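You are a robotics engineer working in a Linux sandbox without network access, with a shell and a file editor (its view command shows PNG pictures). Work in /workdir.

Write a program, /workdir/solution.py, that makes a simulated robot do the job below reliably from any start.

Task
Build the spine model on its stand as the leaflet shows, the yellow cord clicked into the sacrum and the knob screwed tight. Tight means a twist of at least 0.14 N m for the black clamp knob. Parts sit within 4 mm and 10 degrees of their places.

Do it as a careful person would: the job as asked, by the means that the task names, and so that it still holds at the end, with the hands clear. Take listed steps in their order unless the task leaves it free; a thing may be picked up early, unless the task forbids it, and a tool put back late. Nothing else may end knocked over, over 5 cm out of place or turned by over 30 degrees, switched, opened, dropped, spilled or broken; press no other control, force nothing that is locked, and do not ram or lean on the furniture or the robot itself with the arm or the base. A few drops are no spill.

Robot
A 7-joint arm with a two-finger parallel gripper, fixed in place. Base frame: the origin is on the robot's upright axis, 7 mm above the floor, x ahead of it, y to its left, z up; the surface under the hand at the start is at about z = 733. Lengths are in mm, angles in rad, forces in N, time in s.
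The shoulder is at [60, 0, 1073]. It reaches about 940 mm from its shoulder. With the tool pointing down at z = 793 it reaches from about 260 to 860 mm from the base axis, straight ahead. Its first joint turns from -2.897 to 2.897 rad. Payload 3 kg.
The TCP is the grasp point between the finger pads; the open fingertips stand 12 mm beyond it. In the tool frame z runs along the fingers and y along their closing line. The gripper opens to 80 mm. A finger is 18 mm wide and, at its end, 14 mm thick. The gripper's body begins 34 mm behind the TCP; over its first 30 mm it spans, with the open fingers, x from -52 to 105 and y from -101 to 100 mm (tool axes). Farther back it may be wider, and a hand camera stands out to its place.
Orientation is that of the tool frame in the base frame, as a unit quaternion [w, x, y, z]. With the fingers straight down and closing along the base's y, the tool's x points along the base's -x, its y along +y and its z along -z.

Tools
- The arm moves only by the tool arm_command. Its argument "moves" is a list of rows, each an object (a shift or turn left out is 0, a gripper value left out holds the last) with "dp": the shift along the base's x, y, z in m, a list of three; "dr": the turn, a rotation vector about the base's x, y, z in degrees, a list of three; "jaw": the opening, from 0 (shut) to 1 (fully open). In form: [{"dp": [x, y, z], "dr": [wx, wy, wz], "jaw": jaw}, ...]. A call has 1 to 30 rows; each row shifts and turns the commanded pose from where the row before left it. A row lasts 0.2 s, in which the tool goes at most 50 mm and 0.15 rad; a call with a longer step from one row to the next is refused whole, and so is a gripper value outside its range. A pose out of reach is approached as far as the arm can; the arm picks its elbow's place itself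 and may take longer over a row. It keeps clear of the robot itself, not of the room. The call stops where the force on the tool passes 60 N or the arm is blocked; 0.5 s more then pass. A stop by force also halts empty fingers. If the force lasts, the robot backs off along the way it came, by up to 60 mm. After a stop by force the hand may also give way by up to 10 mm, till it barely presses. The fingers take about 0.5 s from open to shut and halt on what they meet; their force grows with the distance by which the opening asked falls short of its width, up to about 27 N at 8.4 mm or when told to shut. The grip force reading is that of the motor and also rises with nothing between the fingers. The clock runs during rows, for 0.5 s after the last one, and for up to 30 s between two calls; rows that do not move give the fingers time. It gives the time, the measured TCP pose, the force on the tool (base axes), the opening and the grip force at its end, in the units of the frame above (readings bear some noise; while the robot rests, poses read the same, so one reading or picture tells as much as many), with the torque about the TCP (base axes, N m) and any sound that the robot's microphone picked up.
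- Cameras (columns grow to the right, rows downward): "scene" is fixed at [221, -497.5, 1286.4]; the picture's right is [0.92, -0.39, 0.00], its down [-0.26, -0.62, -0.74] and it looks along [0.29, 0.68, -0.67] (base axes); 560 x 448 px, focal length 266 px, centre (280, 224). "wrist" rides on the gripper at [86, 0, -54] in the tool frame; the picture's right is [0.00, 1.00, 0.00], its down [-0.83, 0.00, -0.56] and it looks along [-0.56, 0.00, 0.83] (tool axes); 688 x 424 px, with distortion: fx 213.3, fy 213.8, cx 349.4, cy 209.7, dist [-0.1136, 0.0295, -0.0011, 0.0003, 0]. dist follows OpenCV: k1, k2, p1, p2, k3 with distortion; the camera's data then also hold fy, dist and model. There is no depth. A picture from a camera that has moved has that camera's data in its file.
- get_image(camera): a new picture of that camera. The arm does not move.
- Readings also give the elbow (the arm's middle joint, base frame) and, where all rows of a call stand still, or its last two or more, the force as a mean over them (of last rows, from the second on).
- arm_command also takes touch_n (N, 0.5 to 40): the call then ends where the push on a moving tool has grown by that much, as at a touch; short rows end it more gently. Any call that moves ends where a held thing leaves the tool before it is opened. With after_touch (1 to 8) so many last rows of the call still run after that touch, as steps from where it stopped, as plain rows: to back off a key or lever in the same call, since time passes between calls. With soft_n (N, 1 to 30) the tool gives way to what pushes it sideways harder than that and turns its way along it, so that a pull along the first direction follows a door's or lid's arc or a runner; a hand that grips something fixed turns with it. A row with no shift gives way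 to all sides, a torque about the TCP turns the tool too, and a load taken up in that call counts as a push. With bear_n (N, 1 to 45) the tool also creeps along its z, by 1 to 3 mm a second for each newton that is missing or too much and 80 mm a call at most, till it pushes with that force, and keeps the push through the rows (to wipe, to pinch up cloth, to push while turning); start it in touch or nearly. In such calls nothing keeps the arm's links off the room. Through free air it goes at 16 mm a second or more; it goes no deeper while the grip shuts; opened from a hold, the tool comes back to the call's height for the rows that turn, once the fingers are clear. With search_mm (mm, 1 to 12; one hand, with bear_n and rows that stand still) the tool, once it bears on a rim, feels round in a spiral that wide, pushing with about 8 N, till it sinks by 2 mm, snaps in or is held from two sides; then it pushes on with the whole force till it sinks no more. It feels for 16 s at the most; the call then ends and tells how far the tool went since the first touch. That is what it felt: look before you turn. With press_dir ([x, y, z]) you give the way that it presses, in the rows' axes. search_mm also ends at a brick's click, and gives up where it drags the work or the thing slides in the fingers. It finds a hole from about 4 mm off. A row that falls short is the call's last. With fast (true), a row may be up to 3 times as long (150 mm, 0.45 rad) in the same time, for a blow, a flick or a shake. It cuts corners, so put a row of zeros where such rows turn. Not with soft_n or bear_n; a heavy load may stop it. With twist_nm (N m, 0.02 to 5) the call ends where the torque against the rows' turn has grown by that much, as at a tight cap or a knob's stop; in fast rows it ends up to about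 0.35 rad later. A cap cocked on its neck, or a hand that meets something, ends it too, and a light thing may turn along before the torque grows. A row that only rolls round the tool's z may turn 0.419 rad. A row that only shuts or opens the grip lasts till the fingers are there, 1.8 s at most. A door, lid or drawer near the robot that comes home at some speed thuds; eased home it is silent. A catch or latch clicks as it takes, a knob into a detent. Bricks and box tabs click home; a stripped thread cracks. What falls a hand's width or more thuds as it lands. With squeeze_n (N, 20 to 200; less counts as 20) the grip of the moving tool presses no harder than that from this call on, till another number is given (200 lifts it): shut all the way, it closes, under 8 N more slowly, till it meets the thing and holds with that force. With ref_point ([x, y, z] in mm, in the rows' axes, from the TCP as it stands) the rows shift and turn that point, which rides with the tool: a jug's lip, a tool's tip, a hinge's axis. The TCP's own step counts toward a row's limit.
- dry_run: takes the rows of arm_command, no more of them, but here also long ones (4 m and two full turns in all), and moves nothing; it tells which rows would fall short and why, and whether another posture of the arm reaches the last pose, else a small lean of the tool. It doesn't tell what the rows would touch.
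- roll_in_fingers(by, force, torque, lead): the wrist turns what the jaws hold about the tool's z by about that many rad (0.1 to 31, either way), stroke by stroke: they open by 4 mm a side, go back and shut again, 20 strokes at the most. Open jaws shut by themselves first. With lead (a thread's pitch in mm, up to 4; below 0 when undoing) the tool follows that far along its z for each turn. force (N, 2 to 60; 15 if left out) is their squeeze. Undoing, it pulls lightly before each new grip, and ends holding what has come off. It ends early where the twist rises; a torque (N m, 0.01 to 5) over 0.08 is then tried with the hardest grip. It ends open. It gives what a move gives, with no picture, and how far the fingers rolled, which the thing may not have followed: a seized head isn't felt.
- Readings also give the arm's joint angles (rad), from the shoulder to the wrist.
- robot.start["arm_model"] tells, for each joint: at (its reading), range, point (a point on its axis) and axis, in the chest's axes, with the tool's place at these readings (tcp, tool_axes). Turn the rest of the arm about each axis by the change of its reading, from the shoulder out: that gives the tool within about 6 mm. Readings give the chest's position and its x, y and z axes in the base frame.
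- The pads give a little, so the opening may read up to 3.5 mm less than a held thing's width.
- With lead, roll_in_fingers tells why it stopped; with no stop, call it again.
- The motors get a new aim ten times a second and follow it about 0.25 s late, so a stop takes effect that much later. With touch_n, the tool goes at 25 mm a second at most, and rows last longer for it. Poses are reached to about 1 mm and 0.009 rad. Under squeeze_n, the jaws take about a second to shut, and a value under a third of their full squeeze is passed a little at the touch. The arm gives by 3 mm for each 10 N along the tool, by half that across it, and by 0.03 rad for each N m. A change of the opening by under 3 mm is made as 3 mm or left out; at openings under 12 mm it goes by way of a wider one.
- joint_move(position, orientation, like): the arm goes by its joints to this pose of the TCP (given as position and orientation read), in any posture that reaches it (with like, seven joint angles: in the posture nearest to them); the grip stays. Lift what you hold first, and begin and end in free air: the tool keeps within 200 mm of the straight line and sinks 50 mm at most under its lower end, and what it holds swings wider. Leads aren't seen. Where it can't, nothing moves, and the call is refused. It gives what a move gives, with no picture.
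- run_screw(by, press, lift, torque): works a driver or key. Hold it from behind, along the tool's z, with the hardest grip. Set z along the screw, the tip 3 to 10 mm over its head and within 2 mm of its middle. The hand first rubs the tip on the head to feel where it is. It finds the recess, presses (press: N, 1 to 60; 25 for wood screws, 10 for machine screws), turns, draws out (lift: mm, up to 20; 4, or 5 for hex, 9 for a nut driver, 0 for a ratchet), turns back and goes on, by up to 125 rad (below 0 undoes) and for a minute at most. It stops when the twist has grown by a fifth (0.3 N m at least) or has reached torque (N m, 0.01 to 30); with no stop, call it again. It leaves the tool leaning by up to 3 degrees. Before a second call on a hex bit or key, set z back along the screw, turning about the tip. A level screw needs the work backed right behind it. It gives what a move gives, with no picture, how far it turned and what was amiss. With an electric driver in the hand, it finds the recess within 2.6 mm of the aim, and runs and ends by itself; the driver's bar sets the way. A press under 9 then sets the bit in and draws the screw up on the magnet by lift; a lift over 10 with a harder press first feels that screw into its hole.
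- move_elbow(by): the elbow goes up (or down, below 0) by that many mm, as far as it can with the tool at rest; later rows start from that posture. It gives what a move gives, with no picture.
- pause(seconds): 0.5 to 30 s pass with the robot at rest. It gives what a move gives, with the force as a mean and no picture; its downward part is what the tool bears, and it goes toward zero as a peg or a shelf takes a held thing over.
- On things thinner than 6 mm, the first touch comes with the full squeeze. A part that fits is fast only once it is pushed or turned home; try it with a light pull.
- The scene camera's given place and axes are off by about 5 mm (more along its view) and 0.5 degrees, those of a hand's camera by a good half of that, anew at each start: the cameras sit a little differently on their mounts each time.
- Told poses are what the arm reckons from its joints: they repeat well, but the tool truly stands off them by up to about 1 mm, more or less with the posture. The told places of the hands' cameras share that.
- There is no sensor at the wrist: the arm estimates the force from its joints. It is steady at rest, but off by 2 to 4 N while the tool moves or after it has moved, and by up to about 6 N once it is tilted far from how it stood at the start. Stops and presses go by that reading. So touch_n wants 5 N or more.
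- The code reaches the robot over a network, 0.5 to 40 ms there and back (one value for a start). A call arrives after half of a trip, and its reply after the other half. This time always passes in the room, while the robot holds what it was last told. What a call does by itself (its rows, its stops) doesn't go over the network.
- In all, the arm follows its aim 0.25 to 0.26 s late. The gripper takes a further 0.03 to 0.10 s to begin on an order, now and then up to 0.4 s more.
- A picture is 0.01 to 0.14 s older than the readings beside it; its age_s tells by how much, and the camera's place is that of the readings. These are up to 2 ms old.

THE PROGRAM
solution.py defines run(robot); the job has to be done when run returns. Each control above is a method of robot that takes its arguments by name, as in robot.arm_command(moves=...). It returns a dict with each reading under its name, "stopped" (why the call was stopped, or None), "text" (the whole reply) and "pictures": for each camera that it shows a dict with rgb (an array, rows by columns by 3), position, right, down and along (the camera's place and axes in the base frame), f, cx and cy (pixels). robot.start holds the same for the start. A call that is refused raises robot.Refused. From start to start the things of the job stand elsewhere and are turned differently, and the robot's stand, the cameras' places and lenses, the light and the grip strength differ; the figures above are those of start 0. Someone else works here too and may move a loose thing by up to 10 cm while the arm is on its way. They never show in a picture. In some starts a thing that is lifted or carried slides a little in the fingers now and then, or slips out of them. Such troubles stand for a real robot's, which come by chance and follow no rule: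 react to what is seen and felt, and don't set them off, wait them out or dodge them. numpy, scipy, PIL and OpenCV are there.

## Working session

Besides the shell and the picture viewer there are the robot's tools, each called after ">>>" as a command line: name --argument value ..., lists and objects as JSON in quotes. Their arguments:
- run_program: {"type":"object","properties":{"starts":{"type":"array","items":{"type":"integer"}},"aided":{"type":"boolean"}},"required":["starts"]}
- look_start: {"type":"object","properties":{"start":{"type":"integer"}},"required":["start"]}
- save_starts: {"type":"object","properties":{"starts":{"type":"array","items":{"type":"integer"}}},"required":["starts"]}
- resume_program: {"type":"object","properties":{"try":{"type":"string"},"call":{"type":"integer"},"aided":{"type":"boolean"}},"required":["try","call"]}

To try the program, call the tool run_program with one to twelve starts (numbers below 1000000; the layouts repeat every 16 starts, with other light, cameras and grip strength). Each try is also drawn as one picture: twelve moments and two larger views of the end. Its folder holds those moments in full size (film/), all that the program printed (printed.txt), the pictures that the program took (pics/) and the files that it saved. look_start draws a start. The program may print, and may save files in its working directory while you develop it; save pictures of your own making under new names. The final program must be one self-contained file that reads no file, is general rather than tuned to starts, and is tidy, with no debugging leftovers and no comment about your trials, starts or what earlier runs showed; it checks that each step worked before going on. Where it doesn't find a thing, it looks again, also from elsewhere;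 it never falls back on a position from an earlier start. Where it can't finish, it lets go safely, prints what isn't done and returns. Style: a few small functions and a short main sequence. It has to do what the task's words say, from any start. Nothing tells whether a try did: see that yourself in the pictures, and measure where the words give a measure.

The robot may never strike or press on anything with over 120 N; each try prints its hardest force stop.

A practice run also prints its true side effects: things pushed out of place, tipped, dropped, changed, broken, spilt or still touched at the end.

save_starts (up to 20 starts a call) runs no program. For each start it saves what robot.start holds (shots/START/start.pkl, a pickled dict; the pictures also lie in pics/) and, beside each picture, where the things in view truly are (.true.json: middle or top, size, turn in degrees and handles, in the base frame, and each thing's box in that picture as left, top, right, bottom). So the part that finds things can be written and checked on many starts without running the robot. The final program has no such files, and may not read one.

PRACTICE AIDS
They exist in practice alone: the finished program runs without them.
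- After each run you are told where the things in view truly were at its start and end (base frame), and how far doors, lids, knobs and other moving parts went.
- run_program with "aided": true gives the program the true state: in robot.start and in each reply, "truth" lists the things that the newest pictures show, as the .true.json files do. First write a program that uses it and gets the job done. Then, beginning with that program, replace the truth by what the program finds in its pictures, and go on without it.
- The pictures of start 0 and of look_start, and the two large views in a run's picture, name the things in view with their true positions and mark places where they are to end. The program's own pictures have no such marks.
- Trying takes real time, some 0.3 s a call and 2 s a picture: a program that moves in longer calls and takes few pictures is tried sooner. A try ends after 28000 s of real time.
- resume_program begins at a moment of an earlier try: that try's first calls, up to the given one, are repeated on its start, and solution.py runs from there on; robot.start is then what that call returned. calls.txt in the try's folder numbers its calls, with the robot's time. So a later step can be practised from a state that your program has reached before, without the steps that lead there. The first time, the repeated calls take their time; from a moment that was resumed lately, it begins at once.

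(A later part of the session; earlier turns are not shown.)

```bash
cd /workdir && wc -l src/*.py && cat src/a_head.py src/b_kin.py src/d_arm.py
```

```text
   99 src/a_head.py
  100 src/b_kin.py
  237 src/c_vis.py
   56 src/d_arm.py
  260 src/e_bench.py
  132 src/f_plan.py
  126 src/g_survey.py
   61 src/h_find.py
  170 src/i_hold.py
   82 src/j_fit.py
 1323 total
"""Build the spine model: sacrum, cord, six discs and six vertebrae in turn, then the knob.

Lengths are in mm and angles in degrees (joint angles in rad). Poses are 4 x 4 matrices.
A part's frame sits in the middle of its top face, on its rod hole, with y toward the cord.
Sizes are those of the nominal kit; the kit's scale and the table's height are measured.
"""
from dataclasses import dataclass, field
from itertools import product

import cv2
import numpy as np
from scipy import ndimage
from scipy.optimize import least_squares
from scipy.spatial.transform import Rotation

# The leaflet's steps 2 to 16.
ORDER = ["sacrum", "cord", "grey disc", "L5", "red disc", "L4", "grey disc", "L3",
         "grey disc", "L2", "grey disc", "L1", "grey disc", "T12", "knob"]
HEIGHT = {"sacrum": 50.0, "cord": 242.0, "disc": 10.0, "vertebra": 26.0, "knob": 18.0,
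          "stand": 16.0}
OVAL = {"grey disc": (22.7, 15.9), "red disc": (22.7, 15.9), "sacrum": (28.0, 18.5),
        "L5": (27.1, 18.0), "L4": (25.8, 17.4), "L3": (24.5, 17.0), "L2": (23.2, 16.6),
        "L1": (21.9, 16.3), "T12": (20.6, 16.0), "knob": (13.7, 13.7)}
# The vertebrae's tips as log colours against the bone: red, orange, green, blue, purple, black.
VERTEBRAE = {"L5": (0.9, 0.25), "L4": (0.45, -0.35), "L3": (-0.7, -0.3), "L2": (-0.7, 0.6),
             "L1": (0.2, 0.7), "T12": (-0.15, 0.2)}
ROD_HEIGHT, ROD_RADIUS = 294.0, 3.0
CORD_LENGTH, CORD_RADIUS, CORD_OFFSET = 230.0, 5.0, 28.0
UP = np.array([0.0, 0.0, 1.0])


class Trouble(Exception):
    """A step did not work out."""


# ---------------------------------------------------------------- geometry

def turn(axis, degrees):
    return Rotation.from_euler(axis, degrees, degrees=True).as_matrix()


def pose_of(position, rotation):
    pose = np.eye(4)
    pose[:3, :3], pose[:3, 3] = rotation, position
    return pose


def upright(position, yaw):
    return pose_of(position, turn("z", yaw))


def hand_pose(position, yaw, lean=0.0):
    """Fingers down, the camera looking toward yaw; a positive lean raises the camera."""
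    return pose_of(position, turn("z", yaw) @ turn("y", 180 + lean))


def shifted(pose, shift):
    return pose_of(pose[:3, 3] + shift, pose[:3, :3])


def place(pose, points):
    return np.asarray(points, float) @ pose[:3, :3].T + pose[:3, 3]


def bearing(vector):
    return np.degrees(np.arctan2(vector[1], vector[0]))


def wrap(angle, period=360.0):
    return (angle + period / 2) % period - period / 2


def unit(vectors):
    return vectors / np.maximum(np.linalg.norm(vectors, axis=-1, keepdims=True), 1e-9)


def apart(a, b):
    """Horizontal distance."""
    return float(np.hypot(a[0] - b[0], a[1] - b[1]))


def circle(count):
    angles = np.arange(count) * 2 * np.pi / count
    return np.stack([np.cos(angles), np.sin(angles), 0 * angles], -1)


def difference(start, goal):
    """Shift and rotation vector from one pose to another, also for stacks of poses."""
    rotation = goal[..., :3, :3] @ np.swapaxes(start[..., :3, :3], -1, -2)
    return goal[..., :3, 3] - start[..., :3, 3], Rotation.from_matrix(rotation).as_rotvec()


def poses_between(start, goal, count):
    shift, twist = difference(start, goal)
    return np.array([pose_of(start[:3, 3] + shift * t,
                             Rotation.from_rotvec(twist * t).as_matrix() @ start[:3, :3])
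                     for t in np.linspace(0, 1, count)])


# ---------------------------------------------------------------- the arm's shape

# Per joint: link length, offset and twist, then the sign and zero of its reading.
CHAIN = [(0, 0, 0, 1, 0), (0, 0, -90, 1, 0), (0, 316, 90, 1, 0), (82.5, 0, 90, -1, 0),
         (-82.5, 384, -90, 1, 0), (0, 0, 90, -1, np.pi), (88, 207, 90, 1, np.pi)]
LINKS = [pose_of(turn("x", twist) @ [length, 0, offset], turn("x", twist))
         for length, offset, twist, _, _ in CHAIN]
# Balls (x, y, z, radius) that cover the elbow, the forearm, the wrist and the hand.
BALLS = {
    3: [(0, 0, -55, 75), (0, 0, 55, 75), (-82, 70, 0, 72)],
    4: [(0, 0, -280, 70), (0, 0, -220, 68), (0, 50, -180, 58), (0, 80, -130, 48),
        (0, 88, -90, 48), (0, 92, -50, 48), (0, 80, 0, 62), (0, 30, 0, 62)],
    5: [(0, 0, 8, 60), (45, 0, 0, 56), (88, 35, 0, 54), (88, -15, 0, 54)],
    6: [(0, 0, -175, 50), (0, 0, -135, 50), (0, -62, -122, 30), (92, 0, -64, 29),
        (40, 0, -100, 14), (62, 0, -100, 14), (84, 0, -95, 16)]
       + [(-38, y, z, 14) for y in (-8, 8) for z in (-59, -80, -100)]
       + [(x, y, -44, 10) for x in (-9, 9) for y in range(-91, 92, 14)]
       + [(0, y, z, 19) for y in range(-84, 85, 21) for z in (-62, -82)],
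}


def finger_balls(opening):
    return [(0, side * (opening / 2 + out), z, radius) for side in (-1, 1)
            for out, z, radius in ((7, 3, 9), (12, -10, 11), (18, -24, 12))]


class Chain:
    """Kinematics of the arm, for many sets of joint angles at once."""

    def __init__(self, start):
        model = start["arm_model"]
        chest = pose_of(start["chest position"], np.array(start["chest axes"]).T)
        self.shoulder = place(chest, model["point"][0])
        self.low, self.high = (np.array(model["range"]) + [0.06, -0.06]).T
        self.low[3] = 0.56  # the elbow stays a little short of stretched

    def frames(self, joints):
        frame, frames = upright(self.shoulder, 0), []
        for link, (*_, sign, zero), reading in zip(LINKS, CHAIN, joints.T):
            angle = sign * reading + zero
            spin = np.tile(np.eye(4), (len(joints), 1, 1))
            spin[:, 0, 0] = spin[:, 1, 1] = np.cos(angle)
            spin[:, 1, 0], spin[:, 0, 1] = np.sin(angle), -np.sin(angle)
            frame = frame @ link @ spin
            frames.append(frame)
        return np.stack(frames, 1)

    def solve(self, joints, goals, rounds=8, swivel=1.0):
        """The joint angles nearest to the given ones at the goals, and which got there."""
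        freedom, signs = np.array([1, 1, swivel, 1, 1, 1, 1])[:, None], np.array(CHAIN)[:, 3:4]
        for _ in range(rounds):
            frames = self.frames(joints)
            shift, twist = difference(frames[:, 6], goals)
            error = np.hstack([shift / 1000, twist])
            reached = np.abs(error).max(1) < 5e-4
            if reached.all():
                break
            axes, levers = frames[:, :, :3, 2] * signs, frames[:, 6:, :3, 3] - frames[:, :, :3, 3]
            effect = np.concatenate([np.cross(axes, levers / 1000), axes], -1)
            normal = np.swapaxes(effect, 1, 2) @ (freedom * effect) + 1e-6 * np.eye(6)
            step = ((freedom * effect) @ np.linalg.solve(normal, error[..., None]))[..., 0]
            step /= np.maximum(1, np.abs(step).max(1, keepdims=True) / 0.35)
            joints = np.clip(joints + step, self.low, self.high)
        return joints, reached

    def postures(self, goal, swivels):
        """Joint angles that reach a pose, with the elbow swung aside by these amounts."""
        azimuth = np.radians(bearing(goal[:3, 3] - self.shoulder))
        roll = azimuth - np.radians(bearing(goal[:3, 1]) - 90)
        middle = (self.low[6] + self.high[6]) / 2
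        roll = middle + wrap(roll - middle, 2 * np.pi)
        seeds = np.array([[azimuth - 0.7 * s, 0.5, s, 1.7, 0, 0.9, roll] for s in swivels])
        joints, reached = self.solve(seeds, goal, rounds=25, swivel=0.0)
        return joints[reached]

    def follow(self, joints, paths):
        """Joint angles along paths of poses, and which paths can be followed."""
        steps, possible = [], True
        for goals in np.swapaxes(paths, 0, 1):
            joints, reached = self.solve(joints, goals)
            possible = possible & reached
            steps.append(joints)
        return np.stack(steps, 1), possible

    def clearance(self, joints, posts, carried):
        """Per set of joint angles, the least gap to upright posts (x, y, radius, top)."""
        frames = self.frames(joints)
        centres, radii = [], []
        for link, balls in BALLS.items():
            balls = np.array(balls + carried if link == 6 else balls, float)
            centres.append(np.einsum("nij,kj->nki", frames[:, link, :3, :3], balls[:, :3])
                           + frames[:, link, None, :3, 3])
            radii.append(balls[:, 3] + (8 if link < 6 else 0))
        x, y, z = np.concatenate(centres, 1).astype(np.float32).transpose(2, 0, 1)[..., None]
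        posts = np.asarray(posts, np.float32)
        aside = np.maximum(np.sqrt((x - posts[:, 0]) ** 2 + (y - posts[:, 1]) ** 2) - posts[:, 2], 0)
        gaps = np.sqrt((aside ** 2 + np.maximum(z - posts[:, 3], 0) ** 2).min(-1))
        return (gaps - np.concatenate(radii)).min(1)


# ---------------------------------------------------------------- the robot

class Arm:
    """The robot's controls, with its newest readings."""

    def __init__(self, robot):
        self.robot, self.chain = robot, Chain(robot.start)
        self.mount, self.sounds = np.eye(4), ""
        self.load = []  # balls that cover the held part
        self.note(robot.start)

    def note(self, reply):
        w, x, y, z = reply["orientation"]
        self.pose = pose_of(reply["position"], Rotation.from_quat([x, y, z, w]).as_matrix())
        self.joints, self.opening = np.array(reply["joint angles"]), reply["gripper_width"]
        self.sounds += str(reply.get("heard", ""))
        self.reply = reply
        return reply

    def send(self, rows, **options):
        return self.note(self.robot.arm_command(moves=rows, **options))

    def line(self, goal, step=40.0, **options):
        """Move straight to a pose, a step each row; tells whether nothing stopped the move."""
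        shift, twist = difference(self.pose, goal)
        count = 1 + int(max(np.linalg.norm(shift) / step, np.linalg.norm(twist) / 0.14))
        row = {"dp": (shift / count / 1000).tolist(), "dr": np.degrees(twist / count).tolist()}
        return not any(self.send([row] * min(30, count - done), **options)["stopped"]
                       for done in range(0, count, 30))

    def shift(self, by, step=40.0, **options):
        return self.line(shifted(self.pose, by), step, **options)

    def settle(self, goal, point=(0, 0, 0), within=0.35):
        """Bring a point that rides with the tool exactly over its place at the goal."""
        self.line(goal, 20)
        for _ in range(5):
            miss = place(goal, point) - place(self.pose, point)
            askew = np.degrees(np.linalg.norm(difference(self.pose, goal)[1])) > 0.6
            if np.linalg.norm(miss * [1, 1, 0.5]) < within and not askew:
                break
            self.line(goal if askew else shifted(self.pose, miss))

    def swing(self, goal, joints):
        x, y, z, w = Rotation.from_matrix(goal[:3, :3]).as_quat().tolist()
        return not self.note(self.robot.joint_move(
            position=goal[:3, 3].tolist(), orientation=[w, x, y, z], like=joints.tolist()))["stopped"]

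    def jaws(self, opening):
        self.send([{"jaw": float(np.clip(opening / 80, 0, 1))}])

    def picture(self):
        data = self.robot.get_image(camera="wrist")["pictures"]["wrist"]
        return Picture(data, self.pose, self.opening, self.mount)
```

```bash
cd /workdir && cat src/c_vis.py
```

```text
# ---------------------------------------------------------------- pictures

class Picture:
    """A hand camera picture in log colours: red over green, blue over green, brightness."""

    def __init__(self, data, tool, opening, mount):
        self.data, self.tool, self.mount = data, tool, mount
        axes = np.array([data["right"], data["down"], data["along"]], float).T
        self.told = pose_of(data["position"], axes)
        rgb = cv2.GaussianBlur(np.asarray(data["rgb"], np.float32), (0, 0), 0.6)
        self.grey = rgb.mean(-1)
        red, green, blue = np.log(rgb + 4).transpose(2, 0, 1)
        self.colour = np.dstack([red - green, blue - green, (red + green + blue) / 3])
        self.rgb = rgb
        self.free = self.not_hand(opening)

    @property
    def camera(self):
        """The camera's pose, corrected by the error of its mount as far as it is known."""
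        return self.told @ self.mount

    def not_hand(self, opening):
        mask = np.ones(self.grey.shape, np.float32)
        mask[int(self.project(place(self.tool, [20, 0, -31]))[1]):] = 0
        for side in (-1, 1):
            corners = [(x, side * (opening / 2 + out), z) for x in (-13, 13)
                       for out, z in ((-2, 15), (19, 15), (36, -15), (36, -34), (-2, -34))]
            outline = cv2.convexHull(self.project(place(self.tool, corners)).astype(np.int32))
            cv2.fillConvexPoly(mask, outline, 0)
        return mask

    def project(self, points):
        camera, data = self.camera, self.data
        local = (np.asarray(points, float) - camera[:3, 3]) @ camera[:3, :3]
        x, y = np.moveaxis(np.clip(local[..., :2] / np.maximum(local[..., 2:], 1), -4, 4), -1, 0)
        k1, k2, p1, p2, k3 = data.get("dist", np.zeros(5))
        r2 = x * x + y * y
        gain = 1 + r2 * (k1 + r2 * (k2 + r2 * k3))
        u = x * gain + 2 * p1 * x * y + p2 * (r2 + 2 * x * x)
        v = y * gain + 2 * p2 * x * y + p1 * (r2 + 2 * y * y)
        return np.stack([data["f"] * u + data["cx"], data.get("fy", data["f"]) * v + data["cy"]], -1)

    def sample(self, image, points):
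        """An image's values at rows of points in the room, and which of those are in view."""
        pixels = self.project(points).astype(np.float32)
        values = cv2.remap(image, pixels, None, cv2.INTER_CUBIC, borderMode=cv2.BORDER_REPLICATE)
        return values, cv2.remap(self.free, pixels, None, cv2.INTER_NEAREST) > 0


class Grid:
    """A level square of points, to look at pictures from straight above."""

    def __init__(self, centre, half, step):
        self.step = step
        ticks = np.arange(-round(half / step), round(half / step) + 1) * step
        x, y = np.meshgrid(ticks, ticks)
        self.points = np.dstack([x, y, 0 * x]) + centre
        self.radius = np.hypot(x, y)

    def merge(self, pictures, images):
        """The mean of one image per picture, in favour of the steepest views."""
        total, weights = 0.0, 1e-9
        for picture, image in zip(pictures, images):
            values, seen = picture.sample(image.astype(np.float32), self.points)
            weight = seen * np.abs(unit(picture.camera[:3, 3] - self.points)[..., 2]) ** 8
            total, weights = total + values * weight, weights + weight
        return total / weights

    def ring_mean(self, values, inner, outer):
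        """At each point, the mean of the values between two distances from it."""
        distance = Grid(np.zeros(3), outer, self.step).radius
        ring = (distance >= inner) & (distance < outer)
        return cv2.filter2D(values, -1, ring / ring.sum())


def colour_mask(picture, table, name):
    """Where a picture has the named colour; colours are judged against the table's."""
    red, blue, light = (picture.colour - table).transpose(2, 0, 1)
    tinted = np.hypot(cv2.blur(red, (3, 3)), cv2.blur(blue, (3, 3))) > 0.085
    if name == "table":
        return ~tinted
    bare = (~tinted * picture.free).astype(np.float32)
    light = light - (cv2.blur(light * bare, (121, 121)) + 1e-3 * np.median(light)) / (
        cv2.blur(bare, (121, 121)) + 1e-3)
    masks = {"bone": (red > 0.12) & (red < 0.5) & (red - blue > 0.07) & (blue > -0.3) & (light > -0.12),
             "grey": (blue > 0.065) & (blue - red > 0.02) & (light > -0.12),
             "red": (red > 0.55) & (blue > -0.3),
             "yellow": (blue < -0.4) & (red > 0.12) & (red < 0.6),
             "dark": (light < -0.15) & (red + blue - light > 0.35) & (red < 0.4)}
    return masks[name]


def filled(mask, area):
    """The mask without its holes of less than that many cells."""
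    labels, _ = ndimage.label(~mask)
    return mask | (np.bincount(labels.ravel()) < area)[labels]


def largest(mask):
    labels, count = ndimage.label(mask)
    if not count:
        raise Trouble("the pictures do not show what was looked for")
    return labels == 1 + np.argmax(np.bincount(labels.ravel())[1:])


def blobs(grid, mask):
    """Middle, inner radius and area of each patch that is thicker than a bone's spurs."""
    depth = ndimage.distance_transform_edt(filled(mask, 170 / grid.step ** 2)) * grid.step
    labels, count = ndimage.label(ndimage.distance_transform_edt(depth < 9) * grid.step < 9)
    for label in range(1, count + 1 if depth.max() >= 9 else 0):
        inside = labels == label
        radius = depth[inside].max()
        core = inside & (depth > radius - 2.5)
        yield grid.points[core].mean(0), radius, inside.sum() * grid.step ** 2


def find_hole(picture, guess, reach, radius=3.7):
    """The middle of the dark hole in a level face near the guess, or None."""
    grid = Grid(guess, reach + radius + 6, 0.25)
    grey, seen = picture.sample(picture.grey, grid.points)
    inner = grid.ring_mean(grey, 0, radius - 0.7)
    outer, square = (grid.ring_mean(image, radius + 1, radius + 4) for image in (grey, grey ** 2))
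    score = (outer - inner - np.sqrt(np.maximum(square - outer ** 2, 0))) / (outer + 1)
    best = np.unravel_index(np.argmax(score * seen * (grid.radius <= reach)), score.shape)
    if score[best] < 0.08 or not seen[best] or grid.radius[best] > reach:
        return None
    darkness = np.clip(((outer[best] - grey) / (outer[best] - inner[best]) - 0.3) / 0.3, 0, 1)
    centre = grid.points[best]
    for _ in range(3):
        weight = darkness * (np.linalg.norm(grid.points - centre, axis=-1) < radius + 1.3)
        centre = np.tensordot(weight, grid.points, 2) / weight.sum()
    return centre


def edge_profiles(picture, points, normals, offsets):
    """How sharply the colour changes at these offsets across an outline; 0 where hidden."""
    lines = points[:, None] + normals[:, None] * np.asarray(offsets)[:, None]
    per_mm = np.linalg.norm(picture.project(points + normals) - picture.project(points), axis=-1)
    half = (normals * 0.7 / np.maximum(per_mm, 0.1)[:, None])[:, None]
    (inner, seen), (outer, also) = (picture.sample(picture.rgb, lines + s * half) for s in (-1, 1))
    return np.linalg.norm(inner - outer, axis=-1) * (seen & also).all(1, keepdims=True)


def outline_score(pictures, model, values):
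    """How much of an edge there is, on average, along a model's outline."""
    return np.mean([np.sqrt(edge_profiles(picture, *model(values, picture), [0.0])).mean()
                    for picture in pictures])


def fit_outline(pictures, model, values, free, reaches=(3.0, 1.5, 1.0)):
    """Adjust the free values till the model's outline lies on the edges in the pictures.

    Returns the values and the share of the visible outline that found its edge."""
    values = np.array(values, float)

    def changed(numbers):
        trial = values.copy()
        trial[free] = numbers
        return trial

    def misses(numbers):
        return np.concatenate([
            ((picture.project(model(changed(numbers), picture)[0]) - pixels) * across).sum(1)[found]
            for picture, (pixels, across, found, _) in zip(pictures, edges)])

    for reach in reaches:
        edges = [nearest_edges(picture, *model(values, picture), reach) for picture in pictures]
        if sum(found.sum() for _, _, found, _ in edges) < 12:
            return values, 0.0
        result = least_squares(misses, values[free], loss="cauchy", f_scale=0.4, x_scale="jac",
                               max_nfev=12)
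        values = changed(result.x)
    return values, (np.abs(result.fun) < 0.8).sum() / sum(seen.sum() for *_, seen in edges)


def nearest_edges(picture, points, normals, reach):
    """The strongest edge across each point of an outline, as pixels and pixel normals."""
    pixel_size = np.linalg.norm(points - picture.camera[:3, 3], axis=1).min() / picture.data["f"]
    offsets = np.linspace(-1, 1, 41) * max(reach, 1.5 * pixel_size)
    profiles = ndimage.gaussian_filter1d(edge_profiles(picture, points, normals, offsets), 1.5)
    best, seen = profiles.argmax(1), profiles.max(1) > 0
    found = (profiles.max(1) > 4) & (best > 0) & (best < len(offsets) - 1)
    along = np.gradient(picture.project(points), axis=0)
    return (picture.project(points + normals * offsets[best, None]),
            unit(along[:, ::-1] * [1, -1]), found, seen)


def flat_model(points, normals, height=0.0):
    """A level outline, its near side that much lower; values: x, y, z, yaw and scale."""
    def model(values, picture):
        pose = upright(values[:3], values[3])
        rim, outward = place(pose, points * values[4]), normals @ pose[:3, :3].T
        near = ((picture.camera[:3, 3] - rim) * outward).sum(1) > 0
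        return rim - np.outer(near, UP) * height * values[4], outward
    return model


def oval_model(name):
    """A part's top face; of the black knob only the silhouette shows."""
    wide, deep = OVAL[name]
    return flat_model(circle(72) * [wide, deep, 0], unit(circle(72) * [deep, wide, 0]),
                      HEIGHT[name] if name == "knob" else 0.0)


def plate_model():
    """The stand's rounded plate, about the foot of its rod."""
    rim = circle(120) * 110
    core = np.clip(rim, [-50, -45, 0], [50, 45, 0])
    return flat_model(core + 25 * unit(rim - core) + [0, 10, 0], unit(rim - core), 13.0)


def pole_model(radius, depths):
    """A pole's end and its flanks at these depths; values: its tip, and its two slopes."""
    def model(values, picture):
        axis = values[:3] - np.outer(depths, [values[3], values[4], 1.0])
        facing = turn("z", bearing(values[:3] - picture.camera[:3, 3]) - 90)
        side, end = np.tile(facing[:, 0], (len(depths), 1)), circle(24)[2:11] @ facing.T
        return (np.vstack([axis[::-1] + radius * side, values[:3] + 2.5 * end, axis - radius * side]),
                np.vstack([side, end, -side]))
    return model


def best_fit(pictures, model, trials):
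    return max(map(np.array, trials), key=lambda values: outline_score(pictures, model, values))


def fit_pole(pictures, guess, radius, depths, free):
    """The tip and slopes of the pole that ends near the guess, and the share of edges found."""
    model, end = pole_model(radius, depths), pole_model(radius, [])
    values = best_fit(pictures, model, ([*at, 0, 0] for at in Grid(guess, 8, 0.8).points.reshape(-1, 3)))
    values, _ = fit_outline(pictures, model, values, free, (1.5, 1.0))
    levels = np.arange(-7, 12.1, 0.25)
    scores = np.array([outline_score(pictures, end, values + [0, 0, z, 0, 0]) for z in levels])
    values[2] += levels[np.argmax(scores[:-20] - np.maximum(scores[10:-10], scores[20:]))]
    return fit_outline(pictures, model, values, free, (0.8,))
```

```bash
cd /workdir && cat src/e_bench.py src/f_plan.py
```

```text
# ---------------------------------------------------------------- what is on the table

@dataclass(eq=False)
class Part:
    name: str
    at: np.ndarray
    yaw: float = 0.0

    @property
    def kind(self):
        return kind_of(self.name)

    @property
    def pose(self):
        return upright(self.at, self.yaw)


def kind_of(name):
    return "vertebra" if name in VERTEBRAE else name.split()[-1]


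# Upright posts (x, y, radius, top) that cover a part, in its own frame.
POSTS = {"disc": [(-8, 0, 17, 0), (8, 0, 17, 0)], "knob": [(0, 0, 15, 0)],
         "vertebra": [(-9, 0, 19, 0), (9, 0, 19, 0), (-32, 31, 10, -3), (32, 31, 10, -3),
                      (-16, 36, 5, 5), (16, 36, 5, 5), (0, 28, 22, -3), (0, 53, 9, -3)],
         "sacrum": [(0, 10, 33, 0), (-35, 9, 18, 0), (35, 9, 18, 0)],
         "cord": [(0, 0, 7, 0), (0, 0, 12, -190), (0, 0, 48, -228)],
         "holder": [(0, 0, 12, -190), (0, 0, 48, -228)],
         "stand": [(x, y, 52, 0) for x in (-33, 33) for y in (-19, 39)]}


@dataclass(eq=False)
class Bench:
    """All that is known about the table."""
    colour: np.ndarray
    z: float
    scale: float = 1.0
    outline: np.ndarray = None                  # of the table's open top
    fixed: list = field(default_factory=list)   # posts for the leaflet and the walls
    loose: list = field(default_factory=list)   # parts that lie about
    built: list = field(default_factory=list)   # names of the parts on the stand
    stand: Part = None                          # its frame is at the rod's foot
    tip: np.ndarray = None                      # of the rod
    socket: np.ndarray = None                   # for the cord, once the sacrum is on
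    cord_top: np.ndarray = None                 # once the cord is in

    def height(self, name):
        return HEIGHT[kind_of(name)] * self.scale

    def stack_top(self):
        return self.stand.at[2] + sum(self.height(name) for name in self.built if name != "cord")

    def inside(self, point):
        """How far a point is within the table's open top."""
        return cv2.pointPolygonTest(self.outline, (float(point[0]), float(point[1])), True)

    def posts(self, without=None):
        stack = (self.stack_top() - self.stand.at[2]) / self.scale
        model = [(0, 0, ROD_RADIUS, ROD_HEIGHT - HEIGHT["stand"])]
        if self.built:
            model += [(x, y, r, HEIGHT["sacrum"]) for x, y, r, _ in POSTS["sacrum"]]
        if "cord" in self.built:
            model.append((0, CORD_OFFSET, CORD_RADIUS, 252))
        if "L5" in self.built:
            model += [(x, y, r, stack + top) for x, y, r, top in POSTS["vertebra"]]
        shapes = [(part, POSTS[part.kind]) for part in self.loose if part is not without]
        shapes.append((self.stand, POSTS["stand"] + model))
        posts = list(self.fixed)
        for part, shape in shapes:
            shape = np.array(shape) * self.scale
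            posts.extend(np.insert(place(part.pose, shape[:, [0, 1, 3]]), 2, shape[:, 2], axis=1))
        return np.array(posts)


def top_mask(bench, pictures, grid, name):
    return grid.merge(pictures, [colour_mask(p, bench.colour, name) for p in pictures]) > 0.5


def map_table(bench, pictures, grid):
    """Find the table's outline, and fence off the leaflet and what lies beyond the far edges."""
    bare = ndimage.binary_opening(top_mask(bench, pictures, grid, "table"), iterations=2)
    top = largest(ndimage.binary_fill_holes(ndimage.binary_closing(bare, iterations=4)))
    gap = 45 / grid.step
    top |= ndimage.distance_transform_edt(ndimage.distance_transform_edt(~top) < gap) > gap
    contours, _ = cv2.findContours(top.astype(np.uint8), cv2.RETR_EXTERNAL, cv2.CHAIN_APPROX_NONE)
    columns, rows = max(contours, key=len)[:, 0].T
    bench.outline = grid.points[rows, columns, :2].astype(np.float32)
    corners = cv2.boxPoints(cv2.minAreaRect(bench.outline))
    middle, far = corners.mean(0), 2e4
    bench.fixed = leaflet_posts(bench, corners)
    for edge in (corners + np.roll(corners, 1, axis=0)) / 2:
        outward = unit(edge - middle)
        if outward @ edge > 0:
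            bench.fixed.append((*(edge + outward * (far + 15)), far, bench.z + far))


def leaflet_posts(bench, corners):
    """The leaflet cuts a notch into the table's outline and leans back from its front edge."""
    notch = np.array([point for point in bench.outline
                      if cv2.pointPolygonTest(corners, point.tolist(), True) > 50])
    if len(notch) < 60:
        raise Trouble("the leaflet is not to be seen")
    best = []
    for yaw in bearing(notch.mean(0)) + np.arange(-50, 51):
        local = notch @ turn("z", yaw)[:2, :2]
        near = np.abs(local[:, 0, None] - local[::5, 0]) < 4
        edge = local[near[:, near.sum(0).argmax()]]
        if len(edge) > len(best):
            best, axes = edge, turn("z", yaw)[:2, :2]
    front, ends = np.median(best[:, 0]), (best[:, 1].min() + 15, best[:, 1].max() - 15)
    return [(*axes @ (front + 22 + back, side), 25, bench.z + min(1.85 * (back + 15), 270))
            for back in range(0, 141, 20) for side in np.linspace(*ends, 13)]


def spot_parts(bench, pictures, centre, half):
    """Rough places of the discs and bones in a square of the table."""
    found = []
    for colour, level in (("bone", 24), ("grey", 9), ("red", 9)):
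        grid = Grid([centre[0], centre[1], bench.z + level], half, 2.0)
        for at, radius, area in blobs(grid, top_mask(bench, pictures, grid, colour)):
            radius, area, name = radius / bench.scale, area / bench.scale ** 2, None
            if colour == "bone" and 12.5 < radius < 36:
                name = "sacrum" if area > 3100 else "vertebra"
            elif colour != "bone" and 12 < radius < 23 and area < 2200:
                name = colour + " disc"
            if name and bench.inside(at) > 8:
                found.append(Part(name, np.append(at[:2], bench.z + bench.height(name))))
    tall = [(bench.stand, 85)] + [(part, 40) for part in bench.loose if part.name == "cord"]
    return [part for part in found if all(apart(part.at, t.at) > r * bench.scale for t, r in tall)]


def views_of(pictures, point, margin=25, steepness=0.45):
    """The pictures that show a point and what is round it, the steepest view first."""
    def steep(picture):
        return unit(picture.camera[:3, 3] - point)[2]
    return sorted((p for p in pictures if steep(p) > steepness
                   and p.sample(p.grey, [point + circle(8) * margin])[1].all()), key=steep, reverse=True)


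def locate(bench, picture, part, reach=8.0):
    """The exact pose of a part that lies flat near where it is believed to be, or None."""
    scale = bench.scale
    if part.kind == "knob":
        values, share = fit_outline([picture], oval_model("knob"), [*part.at, 0, scale], [0, 1], (6, 3, 1.5))
        return Part(part.name, values[:3], part.yaw) if share > 0.5 else None
    if part.kind == "sacrum":
        return locate_sacrum(bench, picture, part, reach)
    hole = find_hole(picture, part.at, reach, 3.7 * scale)
    if hole is None:
        return None
    fits = []
    for name in VERTEBRAE if part.kind == "vertebra" else [part.name]:
        start = best_fit([picture], oval_model(name), ([*hole, yaw, scale] for yaw in range(0, 180, 6)))
        fits.append((outline_score([picture], oval_model(name), start), name, start))
    _, name, start = max(fits)
    values, share = fit_outline([picture], oval_model(name), start, [0, 1, 3, 4], (2.0, 1.0))
    if share < 0.45 or abs(values[4] / scale - 1) > 0.12 or apart(values, hole) > 3:
        return None
    found = Part(name, (values[:3] + hole) / 2, values[3])
    return tell_vertebra(bench, picture, found, values[4]) if part.kind == "vertebra" else found


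def tell_vertebra(bench, picture, part, size):
    """Turn a vertebra's frame toward its arch, and name it by its width and its tip's colour."""
    def mean_over(image, yaw, xs, ys, z):
        points = np.array([list(product(xs, ys, [z]))]) * bench.scale
        return picture.sample(image, place(upright(part.at, yaw), points))[0][0].mean(0)

    bone = colour_mask(picture, bench.colour, "bone").astype(np.float32)
    yaw = max((part.yaw, part.yaw + 180), key=lambda y: mean_over(bone, y, (-13, 13), range(22, 37), -6))
    tip = (mean_over(picture.colour, yaw, (-1, 0, 1), range(42, 50), -8)
           - mean_over(picture.colour, yaw, (-13, 13), range(-5, 6), 0))[:2]
    wide = OVAL[part.name][0] * size / bench.scale
    name = min(VERTEBRAE, key=lambda n: np.hypot(*(tip - VERTEBRAE[n])) + abs(wide - OVAL[n][0]) / 6)
    return Part(name, part.at, yaw)


def locate_sacrum(bench, picture, part, reach):
    """The sacrum by its two holes, of which the cord's socket is the wider."""
    scale = bench.scale
    first = find_hole(picture, part.at, reach + 8, 4.2 * scale)
    if first is None:
        return None
    round_it = (first + circle(72) * CORD_OFFSET * scale)[:, None]
    inner, outer = (picture.sample(picture.grey, round_it + circle(12) * r * scale)[0] for r in (3, 9))
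    second = find_hole(picture, round_it[np.argmax(outer.min(1) - inner.max(1)), 0], 3, 4.6 * scale)
    if second is None:
        return None
    socket, hole = sorted((first, second), key=lambda at: np.divide(*(
        picture.sample(picture.grey, [at + circle(24) * r * scale])[0].mean() for r in (4.6, 9))))
    socket, hole = find_hole(picture, socket, 2, 5.6 * scale), find_hole(picture, hole, 2, 3.7 * scale)
    if socket is None or hole is None or abs(apart(socket, hole) / scale - CORD_OFFSET) > 3.5:
        return None
    return Part(part.name, hole, bearing(socket - hole) - 90)


def locate_in(bench, pictures, part, reach=8.0):
    for picture in views_of(pictures, part.at)[:3]:
        found = locate(bench, picture, part, reach)
        if found:
            return found
    return None


def find_stand(bench, pictures, centre, half, free):
    """Fit the plate, the largest island on the table; its label tells which way it faces."""
    grid = Grid([centre[0], centre[1], bench.z + 12], half, 3.0)
    islands = [(radius, at) for at, radius, _ in blobs(grid, ~top_mask(bench, pictures, grid, "table"))
               if 52 < radius < 95 and bench.inside(at) > 50]
    if not islands:
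        raise Trouble("the stand is not to be seen")
    middle = np.append(max(islands, key=lambda island: island[0])[1][:2], bench.z + bench.height("stand"))
    views, model = views_of(pictures, middle, 20), plate_model()
    label = np.array([[(x, y, 0) for x in range(54, 66, 2) for y in range(-25, 46, 3)]])

    def values_at(yaw, scale):
        return np.array([*place(upright(middle, yaw), [0, -10 * scale, 0]), yaw, scale])

    def lettering(values):
        points = place(upright(values[:3], values[3]), label * values[4])
        return sum((np.abs(np.diff(grey)) * seen[:, 1:]).mean()
                   for grey, seen in (view.sample(view.grey, points) for view in views[:3]))

    if not views:
        raise Trouble("the stand is not to be seen")
    scales = (0.92, 0.96, 1.0, 1.04, 1.08) if 4 in free else (bench.scale,)
    values = best_fit(views[:1], model, (values_at(yaw, s) for yaw in range(0, 180, 5) for s in scales))
    values = max((values_at(values[3] + quarter, values[4]) for quarter in (0, 90, 180, 270)), key=lettering)
    values, share = fit_outline(views, model, values, free, (12, 6, 3, 2))
    if share < 0.4:
        raise Trouble("the stand's plate could not be measured")
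    return values


def best_on_table(bench, grid, scores, least, name):
    """The named part at the best score on the table, or None."""
    for index in np.argsort(scores, axis=None)[::-1][:(scores > least).sum()]:
        at = grid.points.reshape(-1, 3)[index]
        if bench.inside(at) > 15:
            return Part(name, np.append(at[:2], bench.z + bench.height(name)))
    return None


def find_knob(bench, pictures, centre, half):
    grid = Grid([centre[0], centre[1], bench.z + 12], half, 2.0)
    dark, bare = (grid.merge(pictures, [colour_mask(p, bench.colour, name) for p in pictures])
                  for name in ("dark", "table"))
    scores = grid.ring_mean(dark, 0, 12) * grid.ring_mean(bare * (1 - dark), 20, 28)
    return best_on_table(bench, grid, scores, 0.55, "knob")


def find_cord(bench, pictures, centre, half):
    """The upright cord is where all views see yellow at all heights."""
    masks, votes = [colour_mask(p, bench.colour, "yellow") for p in pictures], 0
    for level in (60, 100, 140, 180):
        grid = Grid([centre[0], centre[1], bench.z + level], half, 3.0)
        votes = votes + ndimage.maximum_filter(grid.merge(pictures, masks), 3)
    return best_on_table(bench, grid, ndimage.gaussian_filter(votes, 1.0), 1.8, "cord")


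# ---------------------------------------------------------------- getting about

SAFE_GAP, ROOMY_GAP = 2.0, 15.0
# Where the hand may leave the table's airspace: so far toward the robot, so far to the left.
EXITS = [[(0, 0), (60, 0), (130, 0), (220, 0)],
         [(back, side) for back in (-70, 0, 90, 200) for side in (-170, -80, 80, 170)] + [(-80, 0)]]


@dataclass
class Way:
    """Poses from low over the table up to travelling height, and the joint angles up there."""
    poses: list
    joints: np.ndarray
    cost: float


def gap_cost(gap):
    return np.inf if gap < SAFE_GAP else max(ROOMY_GAP - gap, 0) ** 2 / 30


def way_up(chain, bench, joints, poses, posts, opening, load=()):
    """The clearest way through these poses and on upward, from one of these postures, or None.

    The load counts only past the given poses, where it has come free."""
    posts = posts[np.hypot(*(posts[:, :2] - poses[0][:2, 3]).T) - posts[:, 2] < 650]
    fingers, given, last = finger_balls(opening), len(poses), poses[-1]
    if len(joints):
        joints = joints[chain.clearance(joints, posts, fingers) >= SAFE_GAP]
    if not len(joints):
        return None
    carried = fingers + list(load)
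    hang = max(radius - last[2, :3] @ (x, y, z) for x, y, z, radius in carried)
    rise = max(bench.tip[2] + 45 + hang - last[2, 3], 0)
    radial = turn("z", bearing(last[:3, 3] - chain.shoulder))
    best = Way([], joints[0], np.inf)
    for exits in EXITS:
        shifts = [radial @ [-back, side, rise] for back, side in exits]
        paths = np.array([poses + [shifted(last, shift * (k / 16) ** 2) for k in range(2, 17)] for shift in shifts])
        steps, possible = chain.follow(np.repeat(joints, len(exits), 0), np.tile(paths, (len(joints), 1, 1, 1)))
        for index in np.flatnonzero(possible):
            cost = np.abs(steps[index, :, 2]).max() ** 2 + np.hypot(*exits[index % len(exits)]) / 300
            if cost >= best.cost:
                continue
            low = chain.clearance(steps[index, :given], posts, fingers).min()
            high = chain.clearance(steps[index, given:], posts, carried)
            cost += gap_cost(low) / 2 + gap_cost(high.min()) / 2 + gap_cost(high[3:].min())
            if cost < best.cost:
                best = Way([*poses, paths[index % len(exits), -1]], steps[index, -1], cost)
        if best.cost < 3:
            break
    return best if best.poses else None


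def way_to(chain, bench, poses, posts, opening, load=()):
    postures = chain.postures(poses[0], (0, 0.35, -0.35, 0.8, -0.8, 1.3, -1.3))
    return way_up(chain, bench, postures, poses, posts, opening, load)


def rise(arm, bench):
    """Go up to travelling height, by a first short lift if the hand is hemmed in."""
    for lift in (0, 25, 25, 40):
        if lift:
            arm.shift(UP * lift, 15)
        way = way_up(arm.chain, bench, arm.joints[None], [arm.pose], bench.posts(), arm.opening, arm.load)
        if way:
            if np.allclose(way.poses[-1], arm.pose, atol=2) or arm.line(way.poses[-1]):
                return
            break
    raise Trouble("the way up is not free")


def line_is_clear(arm, bench, poses):
    """Whether the hand can go straight to the first pose, and then on through the others."""
    path = np.array([[*poses_between(arm.pose, poses[0], 30), *poses]])
    (steps,), (possible,) = arm.chain.follow(arm.joints[None], path)
    posts, fingers = bench.posts(), finger_balls(arm.opening)
    gaps = arm.chain.clearance(steps[:30], posts, fingers + arm.load)
    return (possible and np.abs(steps[29:, 2]).max() < 0.6
            and gaps.min() >= max(min(ROOMY_GAP, gaps[0], gaps[-1]), SAFE_GAP)
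            and arm.chain.clearance(steps[30:], posts, fingers).min() >= SAFE_GAP)


def travel(arm, bench, way):
    """Go to the highest of a way's given poses: straight if that is clear, else over the top."""
    if not line_is_clear(arm, bench, way.poses[-2::-1]):
        rise(arm, bench)
        if not arm.swing(way.poses[-1], way.joints):
            raise Trouble("the arm was stopped on its way across")
    if not arm.line(way.poses[-2]):
        raise Trouble("the arm was stopped on its way")


def look_from(arm, bench, poses):
    """A picture from the first of these poses that is well clear of everything, or None."""
    posts = bench.posts()
    for pose in poses:
        way = way_to(arm.chain, bench, [pose], posts, arm.opening, arm.load)
        if way and way.cost < 2:
            travel(arm, bench, way)
            return arm.picture()
    return None


def camera_at(position, yaw, lean):
    pose = hand_pose(position, yaw, lean)
    return shifted(pose, pose[:3, :3] @ [-86, 0, 54])


def over(arm, point, distances):
    """Poses that put the camera straight over a point, those with the least turning first."""
    azimuth = bearing(point - arm.chain.shoulder)
    now = bearing(arm.pose[:3, 1]) - 90 - bearing(arm.pose[:3, 3] - arm.chain.shoulder)
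    yaws = sorted(range(-90, 181, 45), key=lambda yaw: abs(wrap(yaw - now)) + abs(yaw) / 2)
    for distance, lean, yaw in product(distances, (20, 35), yaws):
        yield camera_at(point + UP * distance, azimuth + yaw, lean)


def look_round(arm, bench, tip, count):
    """Pictures of a pole's tip from so many sides, a quarter turn apart."""
    azimuth, pictures = bearing(tip - arm.chain.shoulder), []
    for side in (-90, 0, 90, 180)[::1 if arm.joints[6] > -0.8 else -1]:
        yaws = azimuth + side + np.array([0, 20, -20])
        pictures += filter(None, [look_from(arm, bench, (
            camera_at(tip + turn("z", yaw) @ [-45, 0, height], yaw, lean)
            for height, lean, yaw in product((75, 110, 150), (0, -12, 20), yaws)))])
        if len(pictures) == count:
            break
    if len(pictures) < 2:
        raise Trouble("there is no room to look from two sides")
    return pictures
```

```bash
cd /workdir && cat src/g_survey.py src/h_find.py
```

```text
# ---------------------------------------------------------------- looking round

TABLE_MIDDLE, TABLE_HALF = (550, 0), 950  # the square that is searched


def overview(arm, height, radius):
    """Pictures of the whole table from high above, and the table's colour."""
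    def shoot(azimuth):
        pose = hand_pose(turn("z", azimuth) @ [radius, 0, 0] + [*arm.chain.shoulder[:2], height], azimuth, 12)
        if not arm.swing(pose, arm.chain.postures(pose, [0])[0]):
            raise Trouble("the arm was stopped while looking round")
        return arm.picture()

    def table_goes_on(picture, azimuth):
        spot = turn("z", azimuth) @ [radius + 90, 0, 0] + [*arm.chain.shoulder[:2], height - 390]
        bare, seen = picture.sample(colour_mask(picture, colour, "table").astype(np.float32),
                                    Grid(spot, 80, 8).points)
        return (bare * seen).sum() > 0.3 * seen.sum()

    pictures = [shoot(0)]
    colour = np.median(pictures[0].colour[30:250, 170:520].reshape(-1, 3), axis=0)
    for side in (-1, 1):
        pictures.append(shoot(side * 20))
        for azimuth in (side * 40, side * 60):
            if not table_goes_on(pictures[-1], azimuth):
                break
            pictures.append(shoot(azimuth))
    return pictures, colour


def survey(arm):
    """Find the table, the stand and every part, roughly."""
    guess = arm.chain.shoulder[2] - 333
    arm.shift(UP * (guess + 390 - arm.pose[2, 3]))
    pictures, problem = [arm.picture()], None
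    for radius in (600, 500, 660):
        more, colour = overview(arm, guess + 390, radius)
        pictures += more
        try:
            return read_table(Bench(colour, guess), pictures), pictures
        except Trouble as trouble:
            problem = trouble
    raise problem


def read_table(bench, pictures):
    map_table(bench, pictures, Grid([*TABLE_MIDDLE, bench.z], 1300, 4.0))
    set_stand(bench, find_stand(bench, pictures, TABLE_MIDDLE, TABLE_HALF, [0, 1, 2, 3, 4]))
    list_parts(bench, pictures)
    kinds, needed = [part.kind for part in bench.loose], [kind_of(name) for name in ORDER]
    missing = sorted({kind for kind in needed if kinds.count(kind) < needed.count(kind)})
    if missing:
        raise Trouble("could not make out every " + ", ".join(missing))
    return bench


def list_parts(bench, pictures):
    """Note all loose parts that the pictures show."""
    cord = "cord" not in bench.built and find_cord(bench, pictures, TABLE_MIDDLE, TABLE_HALF)
    bench.loose = [cord] if cord else [part for part in bench.loose if part.name in ("cord", "holder")]
    spotted = spot_parts(bench, pictures, TABLE_MIDDLE, TABLE_HALF)
    spotted += filter(None, [find_knob(bench, pictures, TABLE_MIDDLE, TABLE_HALF)])
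    bench.loose += filter(None, (locate_in(bench, pictures, part) for part in spotted))
    log('parts', [p.name for p in bench.loose])


def set_stand(bench, values):
    bench.stand, bench.scale = Part("stand", values[:3], values[3]), values[4]
    bench.z = values[2] - bench.height("stand")
    bench.tip = np.append(values[:2], bench.z + ROD_HEIGHT * bench.scale)
    for part in bench.loose:
        part.at[2] = bench.z + bench.height(part.name)


def calibrate(arm, bench, pictures):
    """Look at a disc from all sides, then find the camera's true place from the holes seen."""
    discs = [part for part in bench.loose if part.kind == "disc"]
    tall = [bench.stand] + [part for part in bench.loose if part.name == "cord"]
    disc = max(discs, key=lambda d: min(240, *(apart(d.at, t.at) for t in tall))
               - 0.5 * abs(apart(d.at, arm.chain.shoulder) - 480))
    azimuth = bearing(disc.at - arm.chain.shoulder)
    for yaw, lean in ((-95, 0), (-5, 0), (0, 30), (90, 0), (170, 0)):
        pictures.append(look_from(arm, bench, (
            hand_pose(disc.at + UP * height, azimuth + yaw + aside, lean)
            for height in (45, 80) for aside in (0, 20, -20))))
    pictures[:] = filter(None, pictures)
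    for reach in (8.0, 2.5):
        adjust_mount(arm.mount, bench, pictures, reach)
    close = [p for p in pictures if np.linalg.norm(p.camera[:3, 3] - disc.at) < 220]
    values, share = fit_outline(close, oval_model(disc.name), [*disc.at, disc.yaw, bench.scale], [0, 1, 2, 3, 4])
    log('disc', disc, values, share)
    if share < 0.5:
        raise Trouble("the disc could not be measured")
    bench.scale = values[4]
    bench.z = values[2] - bench.height(disc.name)
    set_stand(bench, find_stand(bench, pictures, bench.stand.at, 200, [0, 1, 3]))


def adjust_mount(mount, bench, pictures, reach):
    """Fit the mount's error and the holes' places so that all sightings agree."""
    parts = [part for part in bench.loose if part.kind in ("disc", "vertebra", "sacrum")]
    sightings = []
    for picture in pictures:
        holes = [(index, find_hole(picture, part.at, reach, 3.7 * bench.scale))
                 for index, part in enumerate(parts) if views_of([picture], part.at, 10, 0.6)]
        holes = [(index, hole) for index, hole in holes if hole is not None]
        if holes:
            indices, points = map(np.array, zip(*holes))
            doubt = np.hypot(0.2, 60 / np.linalg.norm(points - picture.camera[:3, 3], axis=1))
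            sightings.append((picture, indices, picture.project(points), doubt[:, None]))
    before = np.array([part.at for part in parts])

    def misses(numbers):
        mount[:] = pose_of(numbers[:3], Rotation.from_rotvec(numbers[3:6] / 500).as_matrix())
        points = before + numbers[6:].reshape(-1, 3)
        return np.concatenate([((picture.project(points[indices]) - pixels) / doubt).ravel()
                               for picture, indices, pixels, doubt in sightings]
                              + [numbers[:6] / 3, numbers[6:] / 15])

    result = least_squares(misses, np.zeros(6 + before.size), loss="soft_l1", max_nfev=30)
    if np.median(np.abs(misses(result.x))) > 2:
        raise Trouble("the pictures do not agree with each other")
    for part, at in zip(parts, before + result.x[6:].reshape(-1, 3)):
        part.at = at


def measure_rod(arm, bench):
    pictures = look_round(arm, bench, bench.tip, 4)
    plate = find_stand(bench, pictures, bench.stand.at, 240, [0, 1, 3])
    moved = apart(plate, bench.stand.at) > 12
    set_stand(bench, plate)
    if moved:
        return measure_rod(arm, bench)
    values, share = fit_pole(pictures, bench.tip, ROD_RADIUS * bench.scale, np.arange(3, 60, 1.5), [0, 1])
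    log('rod', plate, bench.tip, values, share)
    if share > 0.4 and apart(values, plate) < 3:
        scale = (values[2] - bench.z) / ROD_HEIGHT
        set_stand(bench, np.array([*values[:2], bench.z + HEIGHT["stand"] * scale, plate[3], scale]))


def measure_cord(arm, bench, guess, length):
    """The top of the upright cord near the guess, or None."""
    pictures = look_round(arm, bench, guess, 3)
    values, share = fit_pole(pictures, guess, CORD_RADIUS * bench.scale, np.geomspace(16, length, 30), [0, 1, 3, 4])
    log('cord', guess, values[:3], values[3:] * 230, share)
    yellow = [picture.sample(colour_mask(picture, bench.colour, "yellow") * 1.0,
                             [values[:3] - np.outer(range(5, 60), UP)])[0].mean() for picture in pictures]
    return values[:3] if share > 0.5 and np.mean(yellow) > 0.4 else None


def look_at(arm, bench, part):
    """Look closely at a part and note its exact pose; tells whether it is there."""
    if part.name == "cord":
        top = measure_cord(arm, bench, part.at, 170)
        found = top is not None and Part("cord", top)
    else:
        picture = look_from(arm, bench, over(arm, part.at, (130, 200, 300, 400)))
        found = picture and locate(bench, picture, part, 12)
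    log('look_at', part, found)
    if found:
        part.name, part.at, part.yaw = found.name, found.at, found.yaw
    return bool(found)


def search(arm, bench):
    """Look over the whole table again, and note where the loose things are now."""
    rise(arm, bench)
    pictures, _ = overview(arm, bench.z + 390, np.random.uniform(500, 650))
    list_parts(bench, pictures)
    bones = [part for part in bench.loose if part.kind == "vertebra"]
    if {part.name for part in bones} != set(VERTEBRAE) - set(bench.built):
        for part in bones:
            look_at(arm, bench, part)


def find(arm, bench, name):
    """The nearest loose part of that name, freshly measured."""
    for _ in range(4):
        parts = [part for part in bench.loose if part.name == name]
        part = min(parts, key=lambda p: apart(p.at, bench.stand.at), default=None)
        if not part or not look_at(arm, bench, part):
            search(arm, bench)
        elif part.name == name:
            return part
    raise Trouble(f"the {name} was not found")
```

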